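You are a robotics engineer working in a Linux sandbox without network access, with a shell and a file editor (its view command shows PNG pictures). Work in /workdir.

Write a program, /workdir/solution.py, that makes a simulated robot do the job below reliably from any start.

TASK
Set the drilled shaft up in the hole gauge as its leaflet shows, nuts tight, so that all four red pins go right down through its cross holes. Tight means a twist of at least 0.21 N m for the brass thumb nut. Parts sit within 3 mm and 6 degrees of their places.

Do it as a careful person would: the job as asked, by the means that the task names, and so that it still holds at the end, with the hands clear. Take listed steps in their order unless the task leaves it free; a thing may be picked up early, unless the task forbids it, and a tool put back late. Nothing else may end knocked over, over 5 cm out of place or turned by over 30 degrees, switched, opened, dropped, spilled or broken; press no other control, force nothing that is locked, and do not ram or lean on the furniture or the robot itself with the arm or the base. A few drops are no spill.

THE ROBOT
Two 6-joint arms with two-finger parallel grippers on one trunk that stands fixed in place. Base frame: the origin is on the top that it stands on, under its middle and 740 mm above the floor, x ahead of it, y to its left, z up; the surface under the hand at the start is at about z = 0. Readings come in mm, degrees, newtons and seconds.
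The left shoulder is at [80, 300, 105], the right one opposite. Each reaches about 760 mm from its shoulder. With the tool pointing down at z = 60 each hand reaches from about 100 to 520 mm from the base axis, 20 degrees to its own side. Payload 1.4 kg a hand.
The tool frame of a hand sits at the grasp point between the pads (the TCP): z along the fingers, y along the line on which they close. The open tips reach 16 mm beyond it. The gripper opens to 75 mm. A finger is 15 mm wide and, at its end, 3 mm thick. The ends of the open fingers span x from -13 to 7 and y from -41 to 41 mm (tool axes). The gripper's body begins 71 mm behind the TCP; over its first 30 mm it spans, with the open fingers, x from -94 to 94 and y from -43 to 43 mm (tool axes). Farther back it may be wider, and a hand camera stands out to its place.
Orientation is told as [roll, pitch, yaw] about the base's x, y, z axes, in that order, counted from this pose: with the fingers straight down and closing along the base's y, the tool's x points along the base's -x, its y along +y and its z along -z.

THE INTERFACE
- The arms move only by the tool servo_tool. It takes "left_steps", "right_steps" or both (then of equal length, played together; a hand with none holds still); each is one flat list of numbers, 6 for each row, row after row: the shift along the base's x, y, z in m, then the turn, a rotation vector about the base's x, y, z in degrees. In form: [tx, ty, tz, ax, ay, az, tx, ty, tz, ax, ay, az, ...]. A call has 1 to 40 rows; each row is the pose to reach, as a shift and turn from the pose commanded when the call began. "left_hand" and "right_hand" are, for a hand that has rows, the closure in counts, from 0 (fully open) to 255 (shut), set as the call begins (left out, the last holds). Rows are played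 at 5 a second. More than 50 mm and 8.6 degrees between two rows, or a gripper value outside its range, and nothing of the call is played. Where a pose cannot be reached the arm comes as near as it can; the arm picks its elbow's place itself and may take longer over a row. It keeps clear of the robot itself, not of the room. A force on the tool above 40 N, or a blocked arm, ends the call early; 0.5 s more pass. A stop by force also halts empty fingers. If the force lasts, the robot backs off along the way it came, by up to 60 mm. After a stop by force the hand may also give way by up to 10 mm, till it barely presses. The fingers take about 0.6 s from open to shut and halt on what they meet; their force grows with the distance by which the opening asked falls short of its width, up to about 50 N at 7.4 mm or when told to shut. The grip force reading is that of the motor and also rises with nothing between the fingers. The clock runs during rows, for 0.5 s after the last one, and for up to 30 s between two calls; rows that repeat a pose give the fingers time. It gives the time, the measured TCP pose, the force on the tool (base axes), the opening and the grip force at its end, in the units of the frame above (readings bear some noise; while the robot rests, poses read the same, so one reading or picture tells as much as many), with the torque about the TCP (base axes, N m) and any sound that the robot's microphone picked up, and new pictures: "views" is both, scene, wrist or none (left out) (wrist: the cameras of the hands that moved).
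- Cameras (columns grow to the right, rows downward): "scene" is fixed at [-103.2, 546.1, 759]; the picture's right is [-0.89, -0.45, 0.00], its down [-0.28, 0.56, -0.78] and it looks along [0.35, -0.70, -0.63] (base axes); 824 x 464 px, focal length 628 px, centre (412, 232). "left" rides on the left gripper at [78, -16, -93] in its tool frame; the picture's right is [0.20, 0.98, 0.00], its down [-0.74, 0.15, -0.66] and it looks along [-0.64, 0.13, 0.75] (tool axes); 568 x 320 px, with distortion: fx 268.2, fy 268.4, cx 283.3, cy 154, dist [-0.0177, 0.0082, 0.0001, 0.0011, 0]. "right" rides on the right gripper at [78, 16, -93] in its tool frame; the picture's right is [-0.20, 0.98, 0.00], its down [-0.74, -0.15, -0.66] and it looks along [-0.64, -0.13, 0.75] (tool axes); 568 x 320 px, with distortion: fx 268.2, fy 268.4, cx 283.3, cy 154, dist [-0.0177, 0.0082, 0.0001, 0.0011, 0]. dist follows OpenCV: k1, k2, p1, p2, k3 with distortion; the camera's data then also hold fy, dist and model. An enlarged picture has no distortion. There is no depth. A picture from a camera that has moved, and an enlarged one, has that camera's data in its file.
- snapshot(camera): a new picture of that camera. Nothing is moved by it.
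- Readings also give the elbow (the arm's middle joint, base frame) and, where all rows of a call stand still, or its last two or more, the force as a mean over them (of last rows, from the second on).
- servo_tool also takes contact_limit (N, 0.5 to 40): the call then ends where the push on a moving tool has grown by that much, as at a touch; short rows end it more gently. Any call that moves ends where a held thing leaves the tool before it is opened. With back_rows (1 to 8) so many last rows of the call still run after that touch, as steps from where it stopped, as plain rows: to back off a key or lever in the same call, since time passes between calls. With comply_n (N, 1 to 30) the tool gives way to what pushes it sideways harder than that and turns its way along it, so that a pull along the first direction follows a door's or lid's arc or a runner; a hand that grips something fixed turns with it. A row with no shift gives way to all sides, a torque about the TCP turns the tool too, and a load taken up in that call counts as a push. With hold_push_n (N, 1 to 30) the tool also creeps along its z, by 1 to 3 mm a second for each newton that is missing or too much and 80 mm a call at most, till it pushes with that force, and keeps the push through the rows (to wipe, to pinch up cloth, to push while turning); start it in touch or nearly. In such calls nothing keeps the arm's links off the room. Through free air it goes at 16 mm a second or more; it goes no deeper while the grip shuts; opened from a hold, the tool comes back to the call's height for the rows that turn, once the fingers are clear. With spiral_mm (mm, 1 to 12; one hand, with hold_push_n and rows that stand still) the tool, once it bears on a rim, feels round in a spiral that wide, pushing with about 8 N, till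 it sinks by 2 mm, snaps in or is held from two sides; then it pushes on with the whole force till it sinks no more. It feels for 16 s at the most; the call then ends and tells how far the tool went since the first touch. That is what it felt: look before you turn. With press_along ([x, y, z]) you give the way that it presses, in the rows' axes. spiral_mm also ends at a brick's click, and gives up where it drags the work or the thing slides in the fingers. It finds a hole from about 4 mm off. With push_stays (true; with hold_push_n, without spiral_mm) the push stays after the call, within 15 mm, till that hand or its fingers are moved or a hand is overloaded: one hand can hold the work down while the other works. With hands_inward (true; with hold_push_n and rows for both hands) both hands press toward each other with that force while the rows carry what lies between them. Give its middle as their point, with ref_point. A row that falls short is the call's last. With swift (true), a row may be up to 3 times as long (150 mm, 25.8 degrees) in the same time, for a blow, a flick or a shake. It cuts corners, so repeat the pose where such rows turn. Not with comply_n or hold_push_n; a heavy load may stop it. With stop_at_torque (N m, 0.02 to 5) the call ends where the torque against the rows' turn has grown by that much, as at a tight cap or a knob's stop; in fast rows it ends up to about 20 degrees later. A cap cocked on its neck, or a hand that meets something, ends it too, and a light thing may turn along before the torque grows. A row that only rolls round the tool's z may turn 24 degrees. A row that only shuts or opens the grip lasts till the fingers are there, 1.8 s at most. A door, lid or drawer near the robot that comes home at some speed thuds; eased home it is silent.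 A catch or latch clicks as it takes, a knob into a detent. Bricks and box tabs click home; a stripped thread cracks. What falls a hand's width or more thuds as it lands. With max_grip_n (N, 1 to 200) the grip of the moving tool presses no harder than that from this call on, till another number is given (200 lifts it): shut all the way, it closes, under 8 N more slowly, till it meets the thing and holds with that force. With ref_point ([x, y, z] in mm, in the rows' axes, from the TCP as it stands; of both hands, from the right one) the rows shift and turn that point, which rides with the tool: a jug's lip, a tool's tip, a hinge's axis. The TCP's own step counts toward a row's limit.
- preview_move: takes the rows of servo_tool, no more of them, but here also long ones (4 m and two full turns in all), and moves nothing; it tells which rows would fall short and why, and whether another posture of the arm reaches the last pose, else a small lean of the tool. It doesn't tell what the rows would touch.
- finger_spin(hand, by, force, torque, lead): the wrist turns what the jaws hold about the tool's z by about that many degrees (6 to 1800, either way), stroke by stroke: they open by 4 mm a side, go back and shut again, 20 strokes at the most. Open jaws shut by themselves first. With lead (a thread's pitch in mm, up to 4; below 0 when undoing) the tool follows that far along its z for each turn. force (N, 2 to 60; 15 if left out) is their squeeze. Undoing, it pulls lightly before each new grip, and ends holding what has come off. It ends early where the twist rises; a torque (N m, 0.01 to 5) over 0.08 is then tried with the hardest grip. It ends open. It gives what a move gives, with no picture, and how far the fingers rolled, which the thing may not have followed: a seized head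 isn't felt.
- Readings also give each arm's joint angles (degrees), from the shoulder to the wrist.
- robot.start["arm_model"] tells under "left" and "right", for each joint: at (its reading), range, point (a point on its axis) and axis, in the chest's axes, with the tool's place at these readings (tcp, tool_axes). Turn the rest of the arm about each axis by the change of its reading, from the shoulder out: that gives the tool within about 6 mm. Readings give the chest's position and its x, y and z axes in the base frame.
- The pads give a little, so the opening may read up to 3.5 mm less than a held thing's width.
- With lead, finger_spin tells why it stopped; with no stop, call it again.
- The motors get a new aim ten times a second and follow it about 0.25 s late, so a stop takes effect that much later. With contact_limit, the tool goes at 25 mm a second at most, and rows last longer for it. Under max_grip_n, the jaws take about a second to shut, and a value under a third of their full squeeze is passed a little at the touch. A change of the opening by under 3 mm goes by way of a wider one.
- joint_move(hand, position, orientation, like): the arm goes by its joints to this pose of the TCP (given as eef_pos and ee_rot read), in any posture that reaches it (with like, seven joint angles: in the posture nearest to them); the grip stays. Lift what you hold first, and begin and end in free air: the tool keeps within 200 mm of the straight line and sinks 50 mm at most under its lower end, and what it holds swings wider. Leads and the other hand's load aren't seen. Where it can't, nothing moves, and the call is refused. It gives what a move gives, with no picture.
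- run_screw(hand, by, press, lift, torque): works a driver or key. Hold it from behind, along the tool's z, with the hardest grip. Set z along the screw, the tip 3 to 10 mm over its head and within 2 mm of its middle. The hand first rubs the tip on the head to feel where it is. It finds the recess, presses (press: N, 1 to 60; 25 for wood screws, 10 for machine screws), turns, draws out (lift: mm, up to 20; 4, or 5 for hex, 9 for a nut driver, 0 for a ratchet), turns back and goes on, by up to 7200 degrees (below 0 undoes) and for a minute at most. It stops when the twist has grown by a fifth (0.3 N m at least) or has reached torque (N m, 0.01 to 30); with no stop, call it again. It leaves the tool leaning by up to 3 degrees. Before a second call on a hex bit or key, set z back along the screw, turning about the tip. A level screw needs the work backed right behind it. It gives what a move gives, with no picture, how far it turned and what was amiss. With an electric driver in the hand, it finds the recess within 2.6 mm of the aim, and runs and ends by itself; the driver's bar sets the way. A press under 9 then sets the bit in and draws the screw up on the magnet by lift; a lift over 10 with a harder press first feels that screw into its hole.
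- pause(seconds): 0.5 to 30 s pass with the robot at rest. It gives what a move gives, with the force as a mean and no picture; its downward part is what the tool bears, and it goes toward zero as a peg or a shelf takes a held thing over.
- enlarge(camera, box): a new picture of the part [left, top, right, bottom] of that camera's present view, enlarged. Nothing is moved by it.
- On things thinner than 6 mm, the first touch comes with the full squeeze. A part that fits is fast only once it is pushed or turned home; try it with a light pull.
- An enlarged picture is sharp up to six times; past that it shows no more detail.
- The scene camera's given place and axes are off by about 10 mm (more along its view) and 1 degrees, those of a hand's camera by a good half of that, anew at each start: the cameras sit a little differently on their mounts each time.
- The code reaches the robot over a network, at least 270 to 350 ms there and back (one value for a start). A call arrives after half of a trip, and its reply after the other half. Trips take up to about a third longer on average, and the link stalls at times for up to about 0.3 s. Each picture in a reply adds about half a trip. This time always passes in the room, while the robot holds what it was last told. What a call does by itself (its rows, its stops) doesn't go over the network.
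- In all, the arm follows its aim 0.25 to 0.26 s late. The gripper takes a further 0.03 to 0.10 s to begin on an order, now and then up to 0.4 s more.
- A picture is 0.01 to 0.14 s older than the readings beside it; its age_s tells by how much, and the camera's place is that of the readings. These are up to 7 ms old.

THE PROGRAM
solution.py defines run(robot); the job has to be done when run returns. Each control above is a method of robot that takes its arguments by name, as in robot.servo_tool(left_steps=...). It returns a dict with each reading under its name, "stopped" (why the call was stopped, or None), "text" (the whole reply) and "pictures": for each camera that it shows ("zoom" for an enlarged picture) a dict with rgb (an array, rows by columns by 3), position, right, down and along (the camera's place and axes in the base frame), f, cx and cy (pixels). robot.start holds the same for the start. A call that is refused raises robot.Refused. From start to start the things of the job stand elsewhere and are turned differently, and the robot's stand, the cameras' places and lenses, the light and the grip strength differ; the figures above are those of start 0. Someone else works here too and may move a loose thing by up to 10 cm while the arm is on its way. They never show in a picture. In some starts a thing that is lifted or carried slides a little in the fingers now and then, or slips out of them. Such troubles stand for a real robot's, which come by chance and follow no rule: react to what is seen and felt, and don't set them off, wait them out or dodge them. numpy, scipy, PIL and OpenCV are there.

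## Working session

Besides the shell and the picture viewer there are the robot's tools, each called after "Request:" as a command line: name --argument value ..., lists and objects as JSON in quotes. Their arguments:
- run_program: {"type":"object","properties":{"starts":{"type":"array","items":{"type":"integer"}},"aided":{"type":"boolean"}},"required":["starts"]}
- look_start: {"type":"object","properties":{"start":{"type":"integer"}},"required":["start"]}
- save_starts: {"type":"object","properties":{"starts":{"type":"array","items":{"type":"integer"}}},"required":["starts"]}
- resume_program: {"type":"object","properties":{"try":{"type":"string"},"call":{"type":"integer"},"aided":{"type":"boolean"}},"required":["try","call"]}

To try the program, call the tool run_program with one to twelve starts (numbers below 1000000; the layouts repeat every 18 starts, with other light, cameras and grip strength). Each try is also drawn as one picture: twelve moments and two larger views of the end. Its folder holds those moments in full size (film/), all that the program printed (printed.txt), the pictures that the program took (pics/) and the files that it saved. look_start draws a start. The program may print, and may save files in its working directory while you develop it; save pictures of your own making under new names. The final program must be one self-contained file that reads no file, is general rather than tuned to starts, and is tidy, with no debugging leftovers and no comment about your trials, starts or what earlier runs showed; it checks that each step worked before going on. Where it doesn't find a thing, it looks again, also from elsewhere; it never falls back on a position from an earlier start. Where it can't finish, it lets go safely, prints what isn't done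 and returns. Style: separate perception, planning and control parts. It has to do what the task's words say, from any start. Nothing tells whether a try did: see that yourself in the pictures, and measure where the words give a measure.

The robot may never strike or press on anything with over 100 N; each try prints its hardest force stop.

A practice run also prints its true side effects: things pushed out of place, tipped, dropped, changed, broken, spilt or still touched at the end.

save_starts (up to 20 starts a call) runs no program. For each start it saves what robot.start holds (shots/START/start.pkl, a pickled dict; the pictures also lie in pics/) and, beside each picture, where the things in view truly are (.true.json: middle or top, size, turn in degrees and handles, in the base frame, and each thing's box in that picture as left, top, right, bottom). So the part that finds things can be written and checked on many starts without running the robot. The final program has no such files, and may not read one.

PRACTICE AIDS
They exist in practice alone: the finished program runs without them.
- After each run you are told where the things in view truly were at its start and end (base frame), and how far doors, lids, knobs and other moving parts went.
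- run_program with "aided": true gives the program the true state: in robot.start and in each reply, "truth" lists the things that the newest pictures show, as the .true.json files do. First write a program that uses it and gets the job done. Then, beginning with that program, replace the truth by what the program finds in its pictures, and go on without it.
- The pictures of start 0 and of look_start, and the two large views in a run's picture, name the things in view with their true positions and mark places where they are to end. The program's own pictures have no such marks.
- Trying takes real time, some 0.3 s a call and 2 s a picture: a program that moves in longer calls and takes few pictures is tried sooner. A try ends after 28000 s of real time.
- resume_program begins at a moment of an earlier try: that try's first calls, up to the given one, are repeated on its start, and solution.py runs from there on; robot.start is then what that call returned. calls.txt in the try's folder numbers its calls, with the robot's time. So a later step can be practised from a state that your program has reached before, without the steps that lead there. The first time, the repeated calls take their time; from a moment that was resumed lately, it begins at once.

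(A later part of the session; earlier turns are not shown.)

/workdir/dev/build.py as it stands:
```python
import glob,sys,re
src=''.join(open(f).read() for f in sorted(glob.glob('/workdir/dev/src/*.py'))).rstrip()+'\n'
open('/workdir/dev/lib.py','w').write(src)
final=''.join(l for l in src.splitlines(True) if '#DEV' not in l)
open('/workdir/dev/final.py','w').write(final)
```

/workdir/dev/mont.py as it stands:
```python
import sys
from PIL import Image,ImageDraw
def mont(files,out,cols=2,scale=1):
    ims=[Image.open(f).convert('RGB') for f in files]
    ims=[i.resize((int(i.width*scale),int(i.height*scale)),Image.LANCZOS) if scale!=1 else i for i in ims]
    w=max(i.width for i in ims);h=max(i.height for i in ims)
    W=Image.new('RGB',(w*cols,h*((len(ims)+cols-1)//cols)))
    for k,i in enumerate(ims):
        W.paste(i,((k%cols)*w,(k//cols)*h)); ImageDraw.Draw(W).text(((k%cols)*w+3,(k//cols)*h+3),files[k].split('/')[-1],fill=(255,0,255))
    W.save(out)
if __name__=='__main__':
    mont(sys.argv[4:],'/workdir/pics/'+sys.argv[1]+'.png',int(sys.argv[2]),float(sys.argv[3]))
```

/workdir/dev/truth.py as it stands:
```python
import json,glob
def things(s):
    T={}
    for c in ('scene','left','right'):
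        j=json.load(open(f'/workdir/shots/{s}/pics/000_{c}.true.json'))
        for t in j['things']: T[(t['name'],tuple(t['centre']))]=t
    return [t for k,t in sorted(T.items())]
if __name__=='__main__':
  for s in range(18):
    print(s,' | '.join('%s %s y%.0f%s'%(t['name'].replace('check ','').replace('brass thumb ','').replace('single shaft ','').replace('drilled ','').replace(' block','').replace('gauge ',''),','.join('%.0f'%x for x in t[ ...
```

```bash
cd /workdir/dev; cat src/70_job.py
```

```text
# ======================================================================================
# Control: the job
# ======================================================================================

NUT_TORQUE = (0.40, 0.32)   # N m, as read with the wrist's friction of up to 0.1 in it: wanted, and least
THREAD_PITCH = 1.25
ON_STUD = 10.5          # a nut lower than this above its seat has slipped over the stud's end
HOME = (1.6, 2.6)       # how far beside and above its seat a part may seem and count as seated


class Job:
    """Finds the gauge and its parts, and fills the seats step by step."""

    def __init__(self, robot):
        self.arms = {side: Arm(robot, side) for side in SIDE}
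        self.models = {}        # of the arms that have been calibrated
        self.active = None      # the arm that is not parked
        self.move = None        # the carry that was begun last
        self.errand = None      # the tool pose at which the active hand is at work
        self.bench = None

    # ---- Getting about

    def obstacles(self):
        if self.bench is None:
            return Obstacles(ROBOT_BOXES + [UNKNOWN_LAYER])
        return obstacles_of(self.bench, None, [UNKNOWN_LAYER] * self.bench.incomplete)

    def travel(self, arm, joints, **options):
        """Takes an arm to a posture over all that is known, with the other arm out of the way."""
        if self.active is not arm:
            self.turn_to(arm, None)
        carried = hand_spheres(round(max(arm.opening, options.get("opening", 0))))
        if arm.load is not None:
            spheres = self.bench.held.kind.spheres
            carried = np.vstack([carried, np.c_[carry(arm.load, spheres[:, :3]), spheres[:, 3]]])
        legs = route(arm.model, arm.aim, joints, self.obstacles(), carried)
        if legs is None:
            raise Trouble("the %s arm finds no free way" % arm.side)
        arm.follow(legs, 40 if arm.load is None else 25, **options)

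    def park(self):
        if self.active:
            self.travel(self.active, PARK)
            self.active = None

    def turn_to(self, arm, errand):
        """Makes an arm the active one, at work at a tool pose."""
        if self.active not in (None, arm):
            self.errand = None
            self.park()
        self.active, self.errand = arm, errand

    def nearest_arm(self, point):
        return min((self.arms[side] for side in self.models),
                   key=lambda arm: norm(point - arm.model.foot) - 80 * (arm is self.active))

    def look_from(self, arm, joints):
        """The view from a posture; None if the arm does not get there."""
        try:
            self.travel(arm, joints, opening=OPEN, look=True)
        except Trouble as trouble:
            print("Giving up a viewpoint:", trouble)
            trace('TROUBLE view', str(trouble))  #DEV
            return None
        return arm.view()

    def look_at(self, arm, target, distance, shunned=()):
        """A view of a point and its line of sight; None for what the arm has no way to get."""
        joints, sight = best_viewpoint(arm.model, target, distance, self.obstacles(), arm.aim, shunned)
        return None if joints is None else self.look_from(arm, joints), sight

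    # ---- Getting to know the arms and the bench

    def prepare(self):
        for arm in self.arms.values():
            arm.follow([straight(arm.model, arm.tool, shifted(arm.tool, (-25, 0, 90)))])
            self.travel(arm, PARK, look=True)
            arm.cast = arm.cast * arm.view().pictures[0].colour_cast()
            self.active = None
        self.locate_gauge(self.arms["right"])
        for arm in self.arms.values():
            self.calibrate(arm)
        if not self.models:
            raise Trouble("the hands' pictures of the gauge's base do not agree")

    def locate_gauge(self, arm):
        for x, y in [(x, y) for x in (260, 330, 200) for y in (-150, -350, 30, -500)]:
            view, _ = self.look_at(arm, np.array([x, y, 0.0]), 300)
            fit = view and find_base(view, ((100, -650), (430, 250)))
            if fit:
                yaw = heading(fit.pose[:3, 0]) % 180 - 180
                self.bench = Bench(pose((*fit.pose[:2, 3], 0), rot_z(yaw)))
                return
        raise Trouble("the gauge's base was not found")

    def calibrate(self, arm):
        """Fits an arm's model to views of the base from unlike postures; the first arm also fixes the base."""
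        model, frame, views = arm.model, self.bench.frame, []

        def refit():
            fits = [(view, sight_base(view, frame)) for view in views]
            sightings = [(view.joints, inverse(view.camera) @ fit.pose) for view, fit in fits if fit]
            return len(sightings), model.calibrate(frame, sightings, not self.models) if sightings else (frame, np.inf)

        for count in (4, 7, 8, 9):
            postures = varied_viewpoints(model, frame[:3, 3] + 15 * Z, self.obstacles(), arm.aim, count)
            views += filter(None, [self.look_from(arm, joints) for joints in postures])
            if not views:
                return
            model.find_mount(mean_picture([view.pictures[0] for view in views]))
            seen, (frame, error) = refit()
            trace('calibrated', model, frame, seen, error)  #DEV
            if seen >= 8 and error < 1.2:
                break
        if seen >= 5 and error < 2:
            self.bench = self.bench if self.models else Bench(frame)
            self.models[arm.side] = model

    def search(self, kind):
        """Looks about for what is missing, and longer if no part of the kind now needed is known."""
        bench = self.bench
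        while bench.incomplete and len(bench.looks) < (22 if bench.spares(kind) else 45):
            if len(bench.looks) == 14:
                bench.upset.update(LOOSE_KINDS)
            target = next_look(bench, (self.active or self.arms["right"]).model.foot)
            shunned = [sight for point, sight in bench.looks if sight is not None and norm(point - target) < 70]
            view, sight = self.look_at(self.nearest_arm(target), target, 200 if shunned else 260, shunned)
            bench.looks.append((target, sight))
            if view:
                bench.review(view)
            trace('search', self.active.side, target, view, bench)  #DEV

    # ---- Picking up and putting down

    def pick(self, move):
        """Takes hold of a thing and lifts it free; gives False if it is no longer where it was seen."""
        arm, thing, grip, bench = self.arms[move.side], move.thing, move.grip, self.bench
        thing.pose, thing.distance = move.take.pose, np.inf
        self.turn_to(arm, thing.pose @ grip.tool)
        self.travel(arm, arm.reach(self.errand @ pose(-STAND_OFF * Z)), opening=move.take.opening, look=True)
        view = arm.view()
        view.zoom(thing.corners, 10)
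        if not bench.confirm(view, thing):
            bench.lose(thing, thing.middle)
            return False
        if norm(thing.pose[:3, 3] - move.take.pose[:3, 3]) > 9:
            return False
        arm.settle(thing.pose @ grip.tool @ pose(-24 * Z), 6)
        for _ in range(3):
            arm.glide(thing.pose @ grip.tool, 3, 1.6, 6, look=True)
            view = arm.view()
            view.zoom(thing.corners, 5)
            covariance = level_spread(thing.pose, 1.5, 1, 1, 2)
            fit = bench.measure(view, thing, thing.pose, covariance, (3, 1.5, 0.8, 0.5), scatter(thing.pose, covariance, 8))
            trace('at grip', thing.kind, view, fit, (inverse(arm.tool) @ fit.pose @ grip.tool)[:3, 3], thing.pose)  #DEV
            if fit.score > 0.5:
                thing.pose = fit.pose
            miss = (inverse(arm.tool) @ thing.pose @ grip.tool)[:3, 3]
            if np.all(np.abs(miss) < (2, 2, 2.2)):
                break
        arm.grip(0)
        trace('gripped', arm.opening, grip.width)  #DEV
        if not -4 < arm.opening - grip.width < 2:
            raise Trouble("the fingers did not close on the %s" % thing.kind.name)
        height = lift_height(bench, thing) + 8
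        bench.loose.remove(thing)
        bench.held, arm.load, self.move = thing, pose(miss * (1, 0, 1)) @ inverse(grip.tool), move
        arm.rise(height, look=True)
        self.sight_load(arm, arm.view())
        return True

    def sight_load(self, arm, view):
        load = self.bench.sight_load(view, arm.tool, arm.load)
        if load is None:
            raise Trouble("the %s is not seen in the hand" % self.bench.held.kind.name)
        arm.load, self.bench.held.pose = load, arm.tool @ load

    def let_go(self, arm, opening):
        """Opens the fingers without strain on what they hold, and draws the hand back."""
        arm.glide(arm.tool, 2, 1.2, 5)
        thing = Thing(self.bench.held.kind, arm.tool @ arm.load)
        self.bench.loose.append(thing)
        self.bench.held = arm.load = None
        arm.grip(opening)
        arm.back_off(look=True)
        self.errand = None
        return thing

    def set_down(self, arm, hold):
        self.travel(arm, arm.reach(shifted(hold.pose, 18 * Z) @ inverse(arm.load)), look=True)
        view = arm.view()
        load = self.bench.sight_load(view, arm.tool, arm.load)
        arm.load = arm.load if load is None else load
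        tool = hold.pose @ inverse(arm.load)
        arm.settle(shifted(tool, 8 * Z))
        arm.glide(shifted(tool, -3 * Z), 1.5)
        thing = self.let_go(arm, hold.opening)
        thing.level -= thing.corners[:, 2].min()
        if not self.bench.confirm(arm.view(), thing):
            self.bench.lose(thing, thing.middle, True)

    # ---- Fitting parts into the gauge

    def sight_gauge(self, view, frame):
        frame = self.bench.sight_gauge(view, frame)
        if frame is None:
            raise Trouble("the gauge is not seen clearly")
        return frame

    def insert(self, arm, seat, hold):
        """Lines the held part up over its seat and lowers it, by what the pictures show of both."""
        frame = self.bench.frame
        goal = inverse(frame) @ hold.pose
        short = goal[2, 3] - seat.pose[2, 3]
        floor = ON_STUD - 2 if seat.kind is NUT else short

        def tool_at(height):
            return frame @ shifted(goal, (height - short) * Z) @ inverse(arm.load)

        def sight():
            nonlocal frame
            view = arm.view()
            self.sight_load(arm, view)
            frame = self.sight_gauge(view, frame)
            trace('sight', seat, carry(inverse(frame) @ self.bench.held.pose, seat.feelers) - carry(goal, seat.feelers) + short * Z, inverse(frame) @ arm.model.tool(arm.aim) @ arm.load, arm)  #DEV
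            return misfit(seat, inverse(frame) @ self.bench.held.pose)

        def line_up():
            for attempt in range(6):
                arm.settle(tool_at(seat.entry + HOVER), look=True)
                aside, height = sight()
                if aside < 0.7 + 0.15 * attempt:
                    return height
            raise Trouble("the %s cannot be lined up" % seat.name)

        def lower(height):
            stirs = 0
            while True:
                aimed = max(height - 10, floor - 3.5)
                arm.glide(tool_at(aimed), 1.5, look=True)
                height = sight()[1]
                stalled = height > aimed + 4.5
                if (height < floor + 1.5 and aimed < floor - 1) or (stalled and stirs == 2):
                    return height
                if stalled:
                    stirs += 1
                    arm.stir(tool_at(height - 2.5), 2 + 1.5 * stirs)

        self.travel(arm, arm.reach(tool_at(seat.entry + HOVER + 8)), look=True)
        sight()
        for _ in range(4):
            if lower(line_up()) < floor + 3:
                return self.let_go(arm, hold.opening)
            arm.glide(tool_at(seat.entry + HOVER + 2), 3, look=True)
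            sight()
        raise Trouble("the %s does not go into its seat" % seat.name)

    def inspect(self, seat, thing=None, view=None):
        """Finds out what stands in a seat, where a thing was left, and notes it; gives whether anything does."""
        bench, shunned = self.bench, []
        target = carry(bench.frame @ seat.pose, seat.kind.middle)
        bench.loose = [other for other in bench.loose if other is not thing]
        bench.mark(seat, False)
        for _ in range(3):
            if view is None:
                view, sight = self.look_at(self.nearest_arm(target), target, 190, shunned)
                shunned += [sight] if view else []
            frame = view and bench.sight_gauge(view, bench.frame)
            place = None if frame is None else bench.sight_seat(view, frame, seat)
            if place is not None:
                if seat.kind is not NUT and np.all(np.less(misfit(seat, place), HOME)):
                    bench.mark(seat, True)
                else:
                    bench.loose.append(Thing(seat.kind, bench.frame @ place))
                return True
            view = None
        return False

    def tighten(self, seat, nut):
        """Turns a nut that sits on its stud down, stroke by stroke, until it bears the wanted twist."""
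        bench, frame = self.bench, self.bench.frame
        side, first, last = plan_strokes(self.models, bench, seat)
        trace('strokes', side, first, last)  #DEV
        if first - last < 40:
            raise Trouble("no hand can turn the %s" % seat.name)
        arm, heights, wanted = self.arms[side], [], NUT_TORQUE[0]

        def sight():
            nonlocal frame
            view = arm.view()
            frame = self.sight_gauge(view, frame)
            place = bench.sight_seat(view, frame, seat)
            if place is None:
                raise Trouble("the %s is not seen on its stud" % seat.name)
            nut.pose = bench.frame @ place
            return misfit(seat, place)[1]

        self.turn_to(arm, nut_tool(frame, seat, first, 0))
        self.travel(arm, arm.reach(nut_tool(frame, seat, first, 40)), opening=NUT_OPENING, look=True)
        height = sight()
        arm.settle(nut_tool(frame, seat, first, height + 18))
        window = 1 + 900 // (first - last)
        while len(heights) <= window or heights[-1] < heights[-1 - window] - 1:
            for _ in range(3):
                arm.glide(nut_tool(frame, seat, first, height), 3, 1.8, 5, look=True)
                height = sight()
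                miss = (inverse(arm.tool) @ nut_tool(frame, seat, first, height))[:3, 3]
                trace('miss', miss)  #DEV
                if np.all(np.abs(miss) < (2, 2, 1.5)):
                    break
            heights.append(height)
            arm.grip(0)
            if abs(arm.opening - NUT.grips[0].width) > 4:
                raise Trouble("the fingers did not close on the %s" % seat.name)
            yaw, twist = self.stroke(arm, lambda yaw: nut_tool(frame, seat, yaw, height - 1 + THREAD_PITCH * (yaw - first) / 360),
                                     first, last, wanted)
            arm.glide(arm.tool, 2, 0.0, 0)
            arm.grip(NUT_OPENING)
            if twist >= wanted and height < 3:
                arm.back_off(look=True)
                if sight() < HOME[1]:
                    self.errand = None
                    bench.loose.remove(nut)
                    return bench.mark(seat, True)
            if twist:
                wanted = max(wanted - 0.03, NUT_TORQUE[1])
            yaws = np.linspace(yaw, first, 2 + int((first - yaw) / 16))[1:]
            arm.play([arm.reach(nut_tool(frame, seat, angle, height + 1.5)) for angle in yaws], swift=True)
        raise Trouble("the %s does not go down its stud" % seat.name)

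    def stroke(self, arm, tool_at, first, last, wanted):
        """Turns a gripped nut from one yaw toward another; gives the yaw reached and the twist that it bore."""
        def present_yaw():
            return first - (heading(tool_at(first)[:3, 0]) - heading(arm.tool[:3, 0]) + 60) % 360 + 60

        def log(tag):  #DEV
            trace(tag, round(present_yaw(), 1), (inverse(tool_at(present_yaw())) @ arm.tool)[:3, 3], arm.aim - arm.joints, arm.reply[arm.side + '_moment'], arm.reply[arm.side + '_ft_force'], arm.opening)  #DEV
        try:
            arm.play([arm.reach(tool_at(yaw)) for yaw in np.arange(first, last, -6)[1:]], stop_at_torque=0.2)
            log('turned')  #DEV
            return present_yaw(), 0
        except Stopped:
            log('resisted')  #DEV
        twists = [0, 0, 0]
        for yaw in np.arange(present_yaw(), last, -3)[1:24]:
            arm.play([arm.reach(tool_at(yaw))] * 2)
            log('twist')  #DEV
            twists = sorted(twists + [arm.reply[arm.side + "_moment"][2]])[-3:]
            if np.mean(twists) >= wanted:
                break
        return present_yaw(), np.mean(twists)

    # ---- The steps, and what is done when one goes wrong

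    def advance(self, seats):
        """Does the next thing toward filling one of some like seats."""
        bench, kind = self.bench, seats[0].kind
        for seat in seats if kind is NUT else ():
            nut = occupant(bench, seat)
            if nut and misfit(seat, bench.in_gauge(nut))[1] < ON_STUD:
                return self.tighten(seat, nut)
        self.search(kind)
        trace('plan', self)  #DEV
        move = plan_move(self.models, bench, seats)
        trace('move', seats[0], move)  #DEV
        if move is None:
            for thing in bench.spares(kind):
                bench.lose(thing, thing.middle, True)
            raise Trouble("no %s was found that a hand can bring in" % kind.name)
        if not self.pick(move):
            self.errand = None
            return
        arm, self.errand = self.arms[move.side], move.put.pose @ move.grip.tool
        if move.seat is None:
            return self.set_down(arm, move.put)
        thing = self.insert(arm, move.seat, move.put)
        if not self.inspect(move.seat, thing, arm.view()):
            bench.lose(thing, thing.middle, True)

    def recover(self):
        """Frees the hand after a step has gone wrong, and notes what has become of its load."""
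        arm, bench, thing = self.active, self.bench, self.bench.held
        if self.errand is None:
            return
        gripped = thing is not None and arm.opening > self.move.grip.width - 5
        if gripped or thing is None:
            arm.model.setbacks.append(self.errand)
        if gripped:
            arm.rise(max(0, BAR_LEVEL + 35 - carry(arm.tool @ arm.load, thing.kind.shape.corners)[:, 2].min()))
            hold = plan_put_aside(arm.model, bench, Grip(inverse(arm.load), self.move.grip.width, 0), self.move.take.pose[:3, :3])
            if hold:
                self.errand = hold.pose @ inverse(arm.load)
                return self.set_down(arm, hold)
        if thing:
            thing.pose = arm.tool @ arm.load
            bench.held = arm.load = None
        self.errand = None
        arm.grip(min(arm.opening + 16, OPEN))
        try:
            arm.back_off()
        finally:
            seat = self.move and self.move.seat
            if thing and not (seat and misfit(seat, bench.in_gauge(thing))[0] < 15 and self.inspect(seat)):
                bench.lose(thing, thing.middle, True)

    def fill(self, step):
        troubled = False
        for _ in range(20 + 6 * len(step)):
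            seats = [seat for seat in step if seat.name not in self.bench.seated]
            if not seats and not troubled:
                return
            try:
                self.recover() if troubled else self.advance(seats)
                troubled = False
            except Trouble as trouble:
                print("Trying again:", trouble)
                trace('TROUBLE', str(trouble))  #DEV
                troubled = True
        raise Trouble("too many tries")

    def assemble(self):
        """Fills all seats in their order, then looks whether the pins are all still right down."""
        for step in STEPS:
            self.fill(step)
        for seat in STEPS[-1]:
            self.inspect(seat)
        self.fill(STEPS[-1])

    def withdraw(self):
        """Puts down what is held and takes the hands clear."""
        for _ in range(3):
            try:
                if self.bench:
                    self.recover()
                return self.park()
            except Trouble as trouble:
                print("While taking the hands clear:", trouble)

    def undone(self):
        return [seat.name for seat in SEATS if not (self.bench and seat.name in self.bench.seated)]


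def run(robot):
    job = Job(robot)
    trace('job', job)  #DEV
    try:
        job.prepare()
        job.assemble()
    except Trouble as trouble:
        print("Stopping:", trouble)
    job.withdraw()
    print("Not done: " + ", ".join(job.undone()) if job.undone() else "The shaft is set up, with all four pins down.")
```

```bash
cd /workdir/dev; cat sol.sh f.sh lg.sh; cat harness.py
```

```text
#!/bin/bash
cd /workdir/dev; python3 build.py
if [ -z "$1" ]; then L="from harness import run"; else L="import harness; run=harness.resume('/workdir/runs/$1/state_$2.pkl')"; fi
printf "import sys\nsys.path.insert(0,'/workdir/dev')\n$L\n" > /workdir/solution.py
cd /workdir; python3 -c "import solution"
#!/bin/bash
# usage: f.sh run_start from to [exclude]
grep -v -E "gauge|cand|twist|search|${4:-XXXX}" /workdir/runs/$1/log.txt | grep -v -E "confirm.*[0-9] $" | awk -v a=$2 -v b=$3 '$1>=a && $1<=b' | sed 's/, /,/g' | cut -c1-${W:-150}
#!/bin/bash
# usage: lg.sh run start [pattern]
grep -E "${3:-MOVE|sight|check|spin|STOP|EXC|Trouble|Error|END|route|gripped}" /workdir/runs/$1_start$2/log.txt | cut -c1-${W:-190}
"""dev harness: runs lib with tracing into log.txt and overlay jpgs"""
from dbg import *
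import sys,lib,os,time,traceback,copy
class Log:
    def __init__(s,robot): s.f=open('log.txt','a');s.n=0;s.plays=[];s.job=None;s.robot=robot;s.clock=0;s.t0=time.time();os.makedirs('ov',exist_ok=True)
    def w(s,*a): print('%4.0f'%s.clock,*a,file=s.f,flush=True)
    def pic(s,tag,view,items):
        s.n+=1;back=inverse(view.camera);it=[(sh,back@T) for sh,T in items];cv=[(view.fingers,inverse(view.model.mount),0)]
        ps=[view.pictures[0]]
        if len(view.pictures)>1 and items:
            c=carry(it[0][1],it[0][0].corners.mean(0));ps.append(min(view.pictures[:0:-1],key=lambda p:norm(p.project(c)-p.size/2)))
        ims=[draw(p,it,1,cv) for p in ps];h=max(i.shape[0] for i in ims)
        cv2.imwrite('ov/%03d.jpg'%s.n,np.hstack([np.pad(i,((0,h-i.shape[0]),(0,0),(0,0))) for i in ims])[...,::-1],[1,92]);return '#%d'%s.n
    def dump(s,tag,k,view,fit,guess):
        ps=[]
        for p in view.pictures[:1]+view.pictures[1:][-2:]:
            q=copy.copy(p);q.rgb=cv2.imencode('.jpg',p.rgb.astype(np.uint8),[1,97,cv2.IMWRITE_JPEG_SAMPLING_FACTOR,cv2.IMWRITE_JPEG_SAMPLING_FACTOR_444])[1];ps.append(q)
        b=s.job.bench
        with open('views.pkl','ab') as f: pickle.dump(dict(n=s.n,tag=tag,kind=getattr(k,'name','gauge'),pics=ps,model=view.model,joints=view.joints,opening=s.job.arms[view.model.side].opening,pose=fit.pose,score=fit.score,guess=guess,frame=b.frame,seated=list(b.seated),loose=[(t.kind.name,t.pose) for t in b.loose]),f)
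    def __call__(s,tag,*a):
        r1=lambda x:np.round(np.asarray(x,float),1).tolist()
        if tag=='job': s.job=a[0]
        elif tag=='play':
            arm=a[0];s.clock=arm.reply['clock'];s.plays.append((s.clock,arm.side,a[1],sys._getframe(3).f_code.co_name,sys._getframe(4).f_code.co_name,arm.aim,arm.joints,arm.load is not None))
            if arm.reply['stopped']: s.w('STOP',arm.side,arm.reply['stopped'],arm.opening,r1(arm.tool[:3,3]))
        elif tag=='spin':
            arm=a[0];s.clock=arm.reply['clock'];s.w('spin',a[1],'|',arm.reply['stopped'],'|',[l for l in arm.reply['text'].split('\n') if not l.startswith(('left_','right_','chest','clock'))],r1(arm.tool[:3,3]),arm.joints.round(),arm.opening)
        elif tag in('cand','confirm','at grip','load','check','gauge'):
            k,view,fit,x,guess=a;sh=k if tag=='gauge' else k.shape
            p=s.pic(tag,view,[(sh,fit.pose)]) if tag!='confirm' or len(view.pictures)>1 or fit.score<.6 else ''
            if p and tag!='gauge' or fit.score<.75 and tag=='gauge': s.dump(tag,k,view,fit,guess)
            s.w('   ',tag,getattr(k,'name',''),'s%.2f v%.2f'%(fit.score,fit.seen),r1(fit.pose[:3,3]) if tag in('cand','confirm') else '',r1(x) if tag!='cand' else round(x,2),p)
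        elif tag=='sight':
            seat,m,cmd,arm=a;s.w('  sight',seat.name,r1(m),'cmd',r1(cmd[:3,3]-seat.pose[:3,3]),'F',arm.reply[arm.side+'_ft_force'],'w',arm.opening)
        elif tag=='search':
            side,t,view,b=a;s.w('search',side,r1(t),{k.name:b.missing(k) for k in LOOSE_KINDS if b.missing(k)},s.pic(tag,view,[(t.kind.shape,t.pose) for t in b.loose]) if view else None)
        elif tag=='plan':
            try:
                j=copy.copy(s.job.__dict__);j['move']=None;j['arms']={h:{k:v for k,v in x.__dict__.items() if k not in('robot','reply')} for h,x in s.job.arms.items()};j['active']=s.job.active and s.job.active.side
                P=pickle.Pickler(open('state_%d.pkl'%s.calls,'wb'));K=(BASE,)+LOOSE_KINDS;P.persistent_id=lambda o:K.index(o) if isinstance(o,Kind) else None;P.dump(j)
            except Exception as e: s.w('nopickle',e)
        elif tag=='move':
            seat,m=a;seat=m and m.seat or seat
            tl=lambda h:angle_between((h.pose@m.grip.tool)[:3,2],-Z)*(1 if (h.pose@m.grip.tool)[2,0]>-.05 else -1)
            s.w('MOVE call',s.calls,'real %.0f'%(time.time()-s.t0),seat.name,m and '%s c%.0f from %s tilt %.0f>%.0f open %.0f>%.0f w%.0f %s'%(m.side,m.cost,m.thing.pose[:3,3].round(),tl(m.take),tl(m.put),m.take.opening,m.put.opening,m.grip.width,'short %.0f'%(m.put.pose[2,3]-seat.pose[2,3]) if m.seat else 'relay %s'%m.put.pose[:3,3].round()))
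        elif tag=='calibrated': m,f,n,mis=a;s.w('calibrated',m.side,n,'%.2f'%mis,'frame',r1(f[:3,3]),'%.1f'%heading(f[:3,0]),'off',r1(m.offsets),'mount',r1(as_move(inverse(MOUNTS[m.side])@m.mount)))
        elif tag=='route':
            if a[0]<-6 or a[1]>1: s.w('   route',round(a[0]),a[1])
        else: s.w(tag,*[r1(x) if isinstance(x,np.ndarray) else x for x in a])
class Counter:
    def __init__(s,robot,log): s._r=robot;s._l=log;log.calls=0
    def __getattr__(s,k):
        v=getattr(s._r,k)
        if k in('start','Refused'): return v
        def f(**kw): s._l.calls+=1;return v(**kw)
        return f
def load_state(f):
    U=pickle.Unpickler(open(f,'rb'));U.persistent_load=lambda i:((BASE,)+LOOSE_KINDS)[i];return U.load()
def run(robot,body=None):
    log=Log(robot);lib.TRACE.append(log)
    try: (body or lib.run)(Counter(robot,log))
    except Exception as e: log.w('EXC',traceback.format_exc()[-900:]);print('EXC',repr(e))
    pickle.dump(log.plays,open('plays.pkl','wb'))
    log.w('END real %.0f cpu %.0f'%(time.time()-log.t0,time.process_time()))
    if log.job and log.job.bench: print('seated',len(log.job.bench.seated),'clock',log.clock)
def restore(robot,f):
    class R:
        start=None
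        def __getattr__(s,k): return getattr(robot,k)
    r=R();r.start=robot.pause(seconds=.5);st=load_state(f);job=Job.__new__(Job);arms={}
    for h,d in st['arms'].items():
        a=Arm.__new__(Arm);a.__dict__.update(d);a.robot=robot;a._take(r.start);arms[h]=a
    job.__dict__.update(st);job.arms=arms;job.active=arms.get(st['active']);trace('job',job);return job
def resume(f,then=None):
    def body(robot):
        job=restore(robot,f);robot._l.calls+=int(f.split('_')[-1][:-4])
        if then: return then(job)
        job.assemble();job.withdraw();print('undone',job.undone())
    return lambda robot: run(robot,body)
```

```bash
cd /workdir/dev; W=190 ./f.sh 015_start12 400 470
```

```text
 404     load bar s0.85 v0.49  [-0.0,0.0,0.0,0.0,-0.0,-0.0] #97
 404   sight bar [[0.2,0.3,28.1],[0.2,-0.4,28.6]] cmd [0.3,0.1,28.5] F [-0.8,-2.5,-3.2] w 27.8
 408     load bar s0.84 v0.49  [0.0,-0.0,0.0,-0.1,-0.0,0.0] #99
 408   sight bar [[-0.5,-0.3,19.6],[-0.5,-0.2,18.9]] cmd [0.1,-0.4,18.5] F [-0.8,-1.1,-2.5] w 27.8
 413     load bar s0.84 v0.49  [0.0,-0.0,-0.1,-0.3,0.0,0.0] #101
 413   sight bar [[-0.0,-1.6,11.5],[-0.0,-1.4,11.3]] cmd [-0.2,-1.5,9.5] F [-0.7,-1.7,-3.0] w 27.8
 417     load bar s0.86 v0.47  [0.0,-0.0,-0.0,-0.0,0.1,0.0] #103
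 417   sight bar [[-0.3,-0.1,4.8],[-0.3,0.1,4.5]] cmd [0.1,0.4,1.9] F [-1.0,-0.1,-2.0] w 27.8
 421     load bar s0.88 v0.47  [-0.0,0.0,-0.0,0.1,0.1,0.0] #105
 421   sight bar [[0.0,-0.0,0.5],[0.0,0.1,0.2]] cmd [0.4,0.2,-3.3] F [-0.4,0.5,-1.6] w 27.8
```

```bash
cd /workdir/dev; awk '$1>=417 && $1<=520' ../runs/015_start12/log.txt | cut -c1-170 | head -40
```

```text
 417     load bar s0.86 v0.47  [0.0, -0.0, -0.0, -0.0, 0.1, 0.0] #103
 417     gauge  s0.91 v0.15  [-0.1, 0.6, -0.4, 1.1, 0.0, -0.1] #104
 417   sight bar [[-0.3, -0.1, 4.8], [-0.3, 0.1, 4.5]] cmd [0.1, 0.4, 1.9] F [-1.0, -0.1, -2.0] w 27.8
 421     load bar s0.88 v0.47  [-0.0, 0.0, -0.0, 0.1, 0.1, 0.0] #105
 421     gauge  s0.91 v0.15  [-0.4, -0.1, -0.2, 0.1, 0.0, 0.0] #106
 421   sight bar [[0.0, -0.0, 0.5], [0.0, 0.1, 0.2]] cmd [0.4, 0.2, -3.3] F [-0.4, 0.5, -1.6] w 27.8
 429     gauge  s0.39 v0.57  [-0.4, -0.3, -0.2, 0.1, -0.4, -0.1] #107
 434     gauge  s0.42 v0.93  [0.6, -0.3, 0.7, 0.5, -0.6, 0.1] #108
 438     gauge  s0.40 v0.70  [0.1, 1.4, -0.3, 0.2, 0.0, -0.2] #109
 441     confirm pin holder s0.93 v0.96 [319.9, 214.8, 0.7] 369.8 
 441     confirm pin s0.93 v0.78 [297.8, 193.8, 35.1] 342.9 
 441     confirm pin s0.89 v0.50 [342.5, 238.1, 35.0] 382.7 
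 441     confirm pin s0.95 v1.00 [344.5, 155.6, 7.1] 347.3 
 441 search right [270.0, -21.5, 10.0] {'bar': 1} #110
 454     confirm pin holder s1.00 v0.91 [321.0, 212.3, 2.0] 254.5 
 454     confirm pin s0.93 v0.89 [298.3, 190.2, 35.4] 248.4 
 454     confirm pin s0.95 v0.65 [343.3, 233.6, 35.2] 243.5 
 454     confirm pin s0.83 v1.00 [345.0, 151.8, 7.5] 269.9 
 454     cand bar s0.47 v0.77 [279.3, 298.4, -0.1] 0.61 #111
 454 search left [389.0, 182.5, 9.0] {'bar': 1} #112
 460     confirm pin holder s0.93 v0.84 [321.4, 213.7, 1.7] 258.1 
 460     confirm pin s0.92 v0.70 [299.0, 191.7, 35.3] 257.1 
 460     confirm pin s0.95 v1.00 [343.7, 235.7, 35.8] 243.0 
 460     confirm pin s0.94 v1.00 [149.9, 221.2, 7.4] 343.3 
 460 search left [356.5, 272.5, 9.0] {'bar': 1} #113
 463     confirm pin s0.92 v1.00 [150.6, 221.0, 7.3] 309.4 
 463 search left [289.0, 297.5, 9.0] {'bar': 1} #114
 468     confirm pin holder s0.98 v0.48 [321.2, 213.1, 0.5] 189.5 
 468     confirm pin s0.96 v0.83 [343.2, 235.1, 34.8] 181.3 
 468     cand bar s0.37 v1.00 [279.7, 298.9, 0.3] 0.52 #115
 468 search left [384.0, 327.5, 9.0] {'bar': 1} #116
 482     confirm pin holder s0.99 v0.66 [320.7, 213.9, 1.7] 293.1 
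 482     confirm pin s0.97 v0.82 [343.5, 234.7, 35.0] 276.3 
 482 search left [321.5, 370.0, 9.0] {'bar': 1} #117
 496 search left [216.5, 352.5, 9.0] {'bar': 1} #118
 501     confirm pin holder s0.98 v0.71 [321.1, 213.2, 1.5] 237.3 
 501     confirm pin s0.93 v0.80 [299.8, 191.4, 34.7] 211.8 
 501     confirm pin s0.93 v0.61 [345.2, 235.4, 34.9] 248.2 
 501     cand bar s0.39 v0.96 [287.9, 299.4, -0.2] 0.48 #119
 501 search left [186.5, 330.0, 9.0] {'bar': 1} #120
```

```bash
cd /workdir/dev; W=200 ./f.sh 015_start20 270 330; echo ...; W=230 ./f.sh 015_start20 420 560
```

```text
 277     confirm vee block s0.81 v1.00 [189.5,-260.6,-0.6] 159.9 #57
 286     at grip vee block s0.90 v1.00  [0.0,0.8,-2.4] #58
 289     at grip vee block s0.93 v1.00  [2.0,0.5,-1.0] #59
 292     at grip vee block s0.86 v1.00  [1.0,0.9,-0.7] #60
 295 gripped 45.9 46
 298     load vee block s0.83 v0.83  [-0.1,-0.1,0.1,0.1,-0.0,-0.0] #61
 303 STOP right stopped in row 16 (right hand): the force on the tool passed its limit at 40 N (the readings are from after the stop); the commanded pose is now the measured one 45.9 [247.9,-168.9,76.
 303 TROUBLE the right arm was stopped in row 16 (right hand): the force on the tool passed its limit at 40 N (the readings are from after the stop); the commanded pose is now the measured one
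 313     load vee block s0.90 v0.88  [0.7,0.2,-0.7,-1.0,-1.0,-0.5] #62
 328 MOVE call 106 real 184 vee block 2 right c15 from [ 330. -376.    2.] tilt 1>0 open 66>66 w46 short 0
...
 422     load vee block s0.92 v0.81  [0.0,0.0,-0.0,0.0,-0.0,0.0] #88
 422   sight vee block 1 [[0.0,0.2,5.5],[-0.1,0.2,5.6]] cmd [-0.4,-0.8,3.6] F [-0.7,-0.4,-2.0] w 45.9
 425     load vee block s0.89 v0.79  [-0.0,0.0,0.0,0.1,-0.1,0.1] #90
 425   sight vee block 1 [[0.2,0.2,0.8],[0.3,0.2,0.8]] cmd [1.2,0.4,-3.6] F [0.9,0.2,0.9] w 45.9
 434     check vee block s0.90 v1.00  [0.2,0.8] #93
 434 MOVE call 153 real 243 shaft left c30 from [428. 128.  22.] tilt 0>0 open 30>30 w10 short 0
 448     confirm shaft s0.86 v0.85 [427.0,128.0,20.2] 178.6 #94
 456     at grip shaft s0.80 v0.90  [-1.1,-0.1,-2.3] #95
 459     at grip shaft s0.83 v0.90  [-0.3,-1.0,0.4] #96
 461 gripped 9.3 10
 464     load shaft s0.95 v0.48  [-0.2,-0.3,0.0,-3.6,-0.6,0.4] #97
 470     load shaft s0.88 v0.48  [-0.1,-0.1,0.1,-0.6,0.1,-0.0] #98
 470   sight shaft [[-0.6,3.4,30.6],[-1.2,2.8,30.5],[-0.4,3.5,25.0],[-1.1,2.9,25.0]] cmd [-0.2,1.3,25.9] F [-1.1,2.1,-1.0] w 9.3
 474     load shaft s0.91 v0.49  [0.1,-0.0,-0.1,-0.3,0.2,-0.1] #100
 474   sight shaft [[0.9,1.3,15.7],[0.4,0.9,15.7],[1.0,0.7,10.9],[0.5,0.3,10.9]] cmd [0.8,0.4,14.4] F [0.3,-0.5,-1.0] w 9.3
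 478     load shaft s0.90 v0.47  [0.0,-0.0,-0.1,0.1,-0.0,0.0] #102
 478   sight shaft [[0.6,-0.5,21.5],[0.0,-0.9,21.5],[0.7,-0.0,16.6],[0.1,-0.4,16.6]] cmd [0.6,-0.3,18.5] F [-1.8,3.8,-3.1] w 9.3
 483     load shaft s0.88 v0.47  [-0.0,-0.0,0.0,-0.0,-0.1,0.0] #104
 483   sight shaft [[2.2,0.5,18.6],[1.5,0.2,18.5],[2.3,1.1,12.3],[1.6,0.7,12.3]] cmd [1.3,0.5,15.9] F [1.4,-2.6,0.9] w 9.3
 487     load shaft s0.92 v0.48  [0.0,0.0,-0.0,0.0,0.1,-0.0] #106
 487   sight shaft [[1.2,1.1,19.5],[0.6,0.7,19.4],[1.3,0.9,14.5],[0.7,0.5,14.4]] cmd [0.8,0.7,17.0] F [0.8,-1.8,-0.7] w 9.3
 491     load shaft s0.90 v0.47  [0.0,-0.0,-0.0,-0.1,-0.1,0.0] #108
 491   sight shaft [[-0.1,1.3,19.9],[-0.7,0.9,19.9],[0.0,1.0,14.4],[-0.6,0.6,14.4]] cmd [-0.1,0.9,17.2] F [-0.9,1.0,-2.1] w 9.3
 495     load shaft s0.89 v0.49  [0.1,-0.0,-0.1,-0.1,0.2,-0.1] #110
 495   sight shaft [[0.6,-1.2,18.7],[0.0,-1.5,18.7],[0.7,-1.2,13.9],[0.1,-1.5,13.9]] cmd [0.6,-1.0,16.6] F [-1.3,1.8,-2.6] w 9.3
 495 TROUBLE the shaft cannot be lined up
 504     load shaft s0.90 v0.48  [-0.1,0.0,0.1,0.5,-0.2,0.2] #112
 519     confirm shaft s0.59 v0.87 [150.0,14.3,4.8] 175.3 #113
 550     confirm pin s0.56 v0.79 [306.6,95.8,7.0] 270.0 #121
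```

```bash
cd /workdir/dev; grep -E "gauge" ../runs/015_start20/log.txt | awk '$1>=464 && $1<=500' | cut -c1-120; python3 - <<'E'
import pickle,numpy as np
np.set_printoptions(precision=1,suppress=True,linewidth=200)
P=pickle.load(open('/workdir/runs/015_start20/plays.pkl','rb'))
for p in P:
    if 295<p[0]<315 or 464<p[0]<497: print(round(p[0]),p[1:5],p[5],p[6])
E
cd ../runs/015_start20; python3 /workdir/dev/mont.py a 1 0.8 ov/061.jpg ov/101.jpg ov/103.jpg; ls film | head -20
```

```text
 470     gauge  s0.93 v0.27  [0.6, -0.8, -0.9, 0.1, 0.1, -0.0] #99
 474     gauge  s0.95 v0.25  [-0.7, 0.5, 0.4, -0.3, 0.1, 0.1] #101
 478     gauge  s0.91 v0.27  [-0.7, 0.3, -0.2, -0.1, -0.0, -0.0] #103
 483     gauge  s0.97 v0.25  [0.6, 0.1, 0.1, 0.1, 0.0, 0.1] #105
 487     gauge  s0.96 v0.26  [0.0, -0.1, 0.0, -0.0, -0.1, -0.0] #107
 491     gauge  s0.95 v0.26  [-0.1, -0.4, -0.1, -0.0, 0.0, -0.1] #109
 495     gauge  s0.91 v0.27  [-0.5, 0.6, 0.0, -0.0, -0.1, -0.0] #111
295 ('right', 3, 'grip', 'pick') [ -6.1  11.8 129.1  67.6  80.   20.4] [ -6.3  12.1 129.1  67.5  80.1  20.2]
298 ('right', 11, 'glide', 'rise') [ -6.1   9.2 126.8  72.5  80.   20.4] [ -6.3   9.5 127.1  70.5  80.4  20.3]
303 ('right', 18, 'follow', 'travel') [ 11.1  -9.8 129.3  65.3  74.5 103.4] [ 11.1  -9.8 129.3  65.3  74.5 103.4]
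308 ('right', 15, 'glide', 'rise') [ 11.  -11.4 121.4  74.8  74.5 103.3] [ 11.2 -11.  121.6  72.4  72.8 103.4]
313 ('right', 21, 'follow', 'travel') [-38.3  26.6 103.4  70.3  68.9  46.6] [-37.6  26.9 102.6  70.   66.1  45.8]
470 ('left', 20, 'follow', 'travel') [ 59.8  46.7  48.   85.1  89.  -32.5] [ 59.7  46.7  47.6  85.4  89.3 -32.7]
474 ('left', 13, 'glide', 'settle') [ 59.8  46.8  49.9  83.4  88.6 -32.6] [ 59.6  47.4  49.7  83.4  88.4 -32.6]
478 ('left', 12, 'glide', 'settle') [ 59.5  47.1  49.3  83.9  88.1 -32.9] [ 59.5  47.3  48.5  84.8  88.1 -33.1]
483 ('left', 12, 'glide', 'settle') [ 59.4  46.9  49.6  83.7  88.1 -33. ] [ 59.5  47.2  49.5  83.4  87.9 -33.1]
487 ('left', 12, 'glide', 'settle') [ 59.5  47.1  49.2  83.9  88.3 -32.8] [ 59.5  47.3  49.   83.9  88.4 -32.7]
491 ('left', 12, 'glide', 'settle') [ 59.5  46.8  49.7  83.6  88.2 -32.8] [ 59.4  46.7  49.9  83.5  88.2 -32.8]
495 ('left', 12, 'glide', 'settle') [ 59.5  47.   49.6  83.7  88.2 -32.8] [ 59.5  46.9  49.9  83.7  87.9 -32.9]
00_0s.png
01_42s.png
02_70s.png
03_113s.png
04_144s.png
05_219s.png
06_289s.png
07_410s.png
08_514s.png
09_722s.png
10_848s.png
11_988s.png
```

View /workdir/pics/a.png

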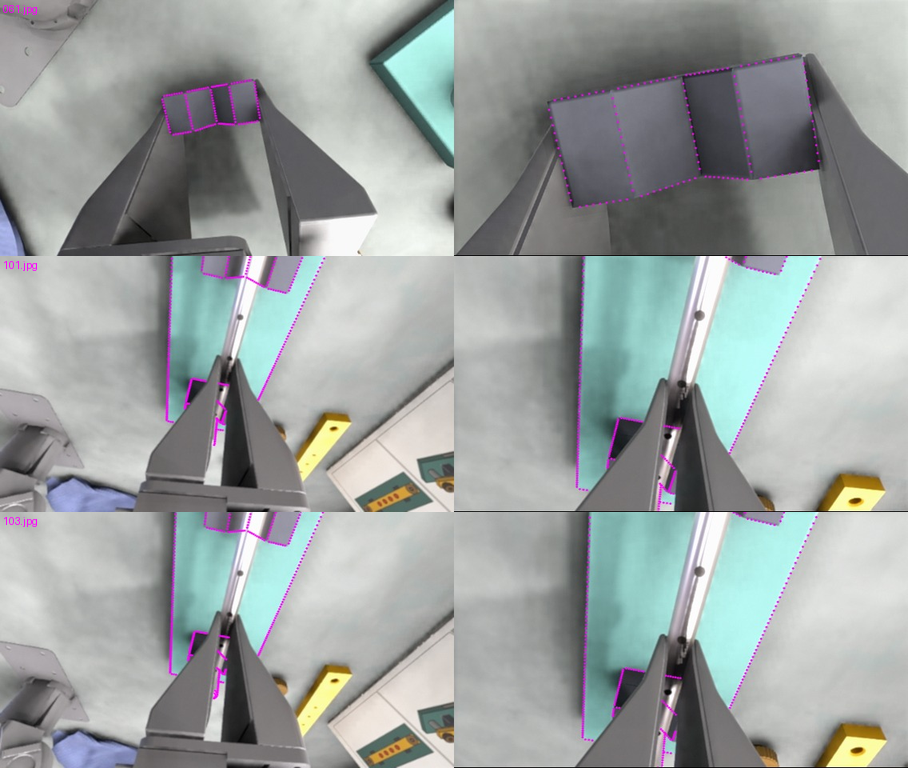

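```bash
cd /workdir/dev; grep -E "MOVE|route" ../runs/015_start20/log.txt | head -5; grep -n -E "^ *(9[0-9]|10[0-6])\b" ../runs/015_start20/calls.txt | cut -c1-260; cat ../runs/015_start20/printed.txt | head; python3 truth.py | sed -n 1,12p | cut -c1-250
```

```text
 161    route 7 2
 267 MOVE call 84 real 152 vee block 1 right c52 from [ 189. -263.    0.] tilt 30>30 open 66>66 w46 short 0
 328 MOVE call 106 real 184 vee block 2 right c15 from [ 330. -376.    2.] tilt 1>0 open 66>66 w46 short 0
 385 MOVE call 131 real 216 vee block 1 right c8 from [161.  62.   0.] tilt 1>0 open 66>66 w46 short 0
 434 MOVE call 153 real 243 shaft left c30 from [428. 128.  22.] tilt 0>0 open 30>30 w10 short 0
90:90 286.2 s enlarge
91:91 289.0 s servo_tool
92:92 289.6 s enlarge
93:93 292.4 s servo_tool
94:94 292.9 s enlarge
95:95 295.1 s servo_tool
96:96 298.2 s servo_tool
97:97 298.8 s enlarge
98:98 303.4 s servo_tool
99:99 307.6 s servo_tool
100:100 312.8 s servo_tool
101:101 313.4 s enlarge
102:102 317.0 s servo_tool
103:103 320.7 s servo_tool
104:104 323.8 s servo_tool
105:105 325.5 s servo_tool
106:106 328.3 s servo_tool
Trying again: the right arm was stopped in row 16 (right hand): the force on the tool passed its limit at 40 N (the readings are from after the stop); the commanded pose is now the measured one
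Trying again: the shaft cannot be lined up
Trying again: no shaft was found that a hand can bring in
Trying again: no shaft was found that a hand can bring in
Trying again: no shaft was found that a hand can bring in
Trying again: no shaft was found that a hand can bring in
Trying again: no shaft was found that a hand can bring in
Trying again: no shaft was found that a hand can bring in
Trying again: no shaft was found that a hand can bring in
Trying again: no shaft was found that a hand can bring in
0 nut 296,-565,8 y57 | nut 350,-641,8 y47 | pin 225,-142,7 y175 t90 | pin 276,-177,30 y96 | pin 372,-155,7 y88 t90 | pin 372,-124,7 y-177 t90 | shaft 424,-240,21 y-82 | bar 404,-483,6 y-99 | hole base 287,-360,39 y-90 | vee 157,-589,15 y-4 | vee 190,
1 nut 182,-400,8 y-101 | nut 286,-317,8 y-164 | pin 168,79,7 y-93 t90 | pin 173,30,7 y37 t90 | pin 336,107,30 y95 | pin 339,63,30 y95 | shaft 421,4,21 y-111 | bar 411,-346,6 y-107 | vee 161,-71,15 y151 | vee 245,-375,15 y54
2 nut 345,-281,8 y72 | nut 372,-189,8 y44 | pin 205,108,7 y117 t90 | pin 345,204,7 y113 t90 | shaft 433,120,21 y-74 | bar 444,-255,6 y96 | pin holder 311,140,18 y-90 | vee 167,57,15 y70 | vee 193,-267,15 y148
3 nut 233,-336,8 y22 | nut 291,-263,8 y-119 | pin 134,98,7 y-144 t90 | pin 169,188,7 y109 t90 | pin 322,125,30 y-90 t4 | pin 351,185,30 y77 | shaft 417,65,21 y-88 | bar 430,-260,6 y-89 | pin holder 324,169,18 y-103 | vee 158,1,15 y166 | vee 416,-62,1
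4 nut 284,-318,8 y-166 | nut 348,-259,8 y134 | pin 117,136,7 y-96 t90 | pin 319,120,30 y81 | pin 363,114,30 y81 | pin 369,157,30 y81 | shaft 427,65,21 y-90 | bar 427,-190,6 y-90 | vee 239,-249,15 y-15 | vee 372,-48,15 y106
5 nut 294,-242,8 y-18 | nut 333,-119,8 y-18 | pin 98,176,7 y-25 t90 | pin 239,168,30 y90 | pin 300,145,7 y-45 t90 | pin 316,233,7 y163 t90 | shaft 384,157,21 y-102 | bar 401,-139,6 y-89 | pin holder 261,190,18 y-90 | vee 150,-221,15 y-21 | vee 298,-3
6 nut 357,-231,8 y162 | nut 368,-131,8 y124 | pin 127,123,7 y-32 t90 | pin 289,118,30 y90 | pin 333,162,30 y90 | pin 341,88,7 y-78 t90 | shaft 415,55,21 y-88 | bar 420,-175,6 y-90 | pin holder 311,140,18 y-90 | vee 242,-255,15 y-19 | vee 397,-338,15 
7 nut 236,-337,8 y77 | nut 300,-261,8 y61 | pin 178,126,30 y159 | pin 183,211,30 y90 t5 | pin 237,181,30 y82 | pin 351,143,7 y31 t90 | shaft 439,120,21 y-85 | bar 427,-182,6 y102 | vee 149,-5,15 y3 | vee 342,-423,15 y-33
8 nut 333,-655,8 y-130 | nut 357,-594,8 y170 | pin 136,-129,7 y179 t90 | pin 363,-150,30 y83 | pin 379,-205,7 y-21 t90 | shaft 431,-205,21 y-91 t1 | bar 428,-544,6 y-83 | hole base 287,-360,39 y-90 | pin holder 338,-169,18 y-97 | vee 70,-491,15 y-106
9 nut 245,-389,8 y60 | nut 361,-262,8 y161 | pin 151,128,7 y80 t90 | pin 204,101,30 y89 | pin 248,100,30 y89 | pin 249,144,30 y89 | shaft 399,41,21 y-69 | bar 428,-210,6 y-90 | vee 160,-16,15 y128 | vee 279,-271,15 y31
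10 nut 268,-202,8 y-88 | nut 342,-257,8 y89 | pin 117,87,7 y-150 t90 | pin 280,191,30 y86 | pin 324,188,30 y86 | pin 361,234,7 y-172 t90 | shaft 415,121,21 y-85 | bar 422,-131,6 y-96 | pin holder 304,211,18 y-94 | vee 185,-234,15 y62 | vee 279,-306,1
11 nut 240,-221,8 y164 | nut 310,-228,8 y129 | pin 259,137,30 y63 | pin 279,176,30 y63 | pin 318,156,30 y63 | pin 383,51,7 y51 t90 | shaft 450,94,21 y-89 | bar 434,-146,6 y80 | vee 159,-168,15 y-79 | vee 193,-325,15 y65
```

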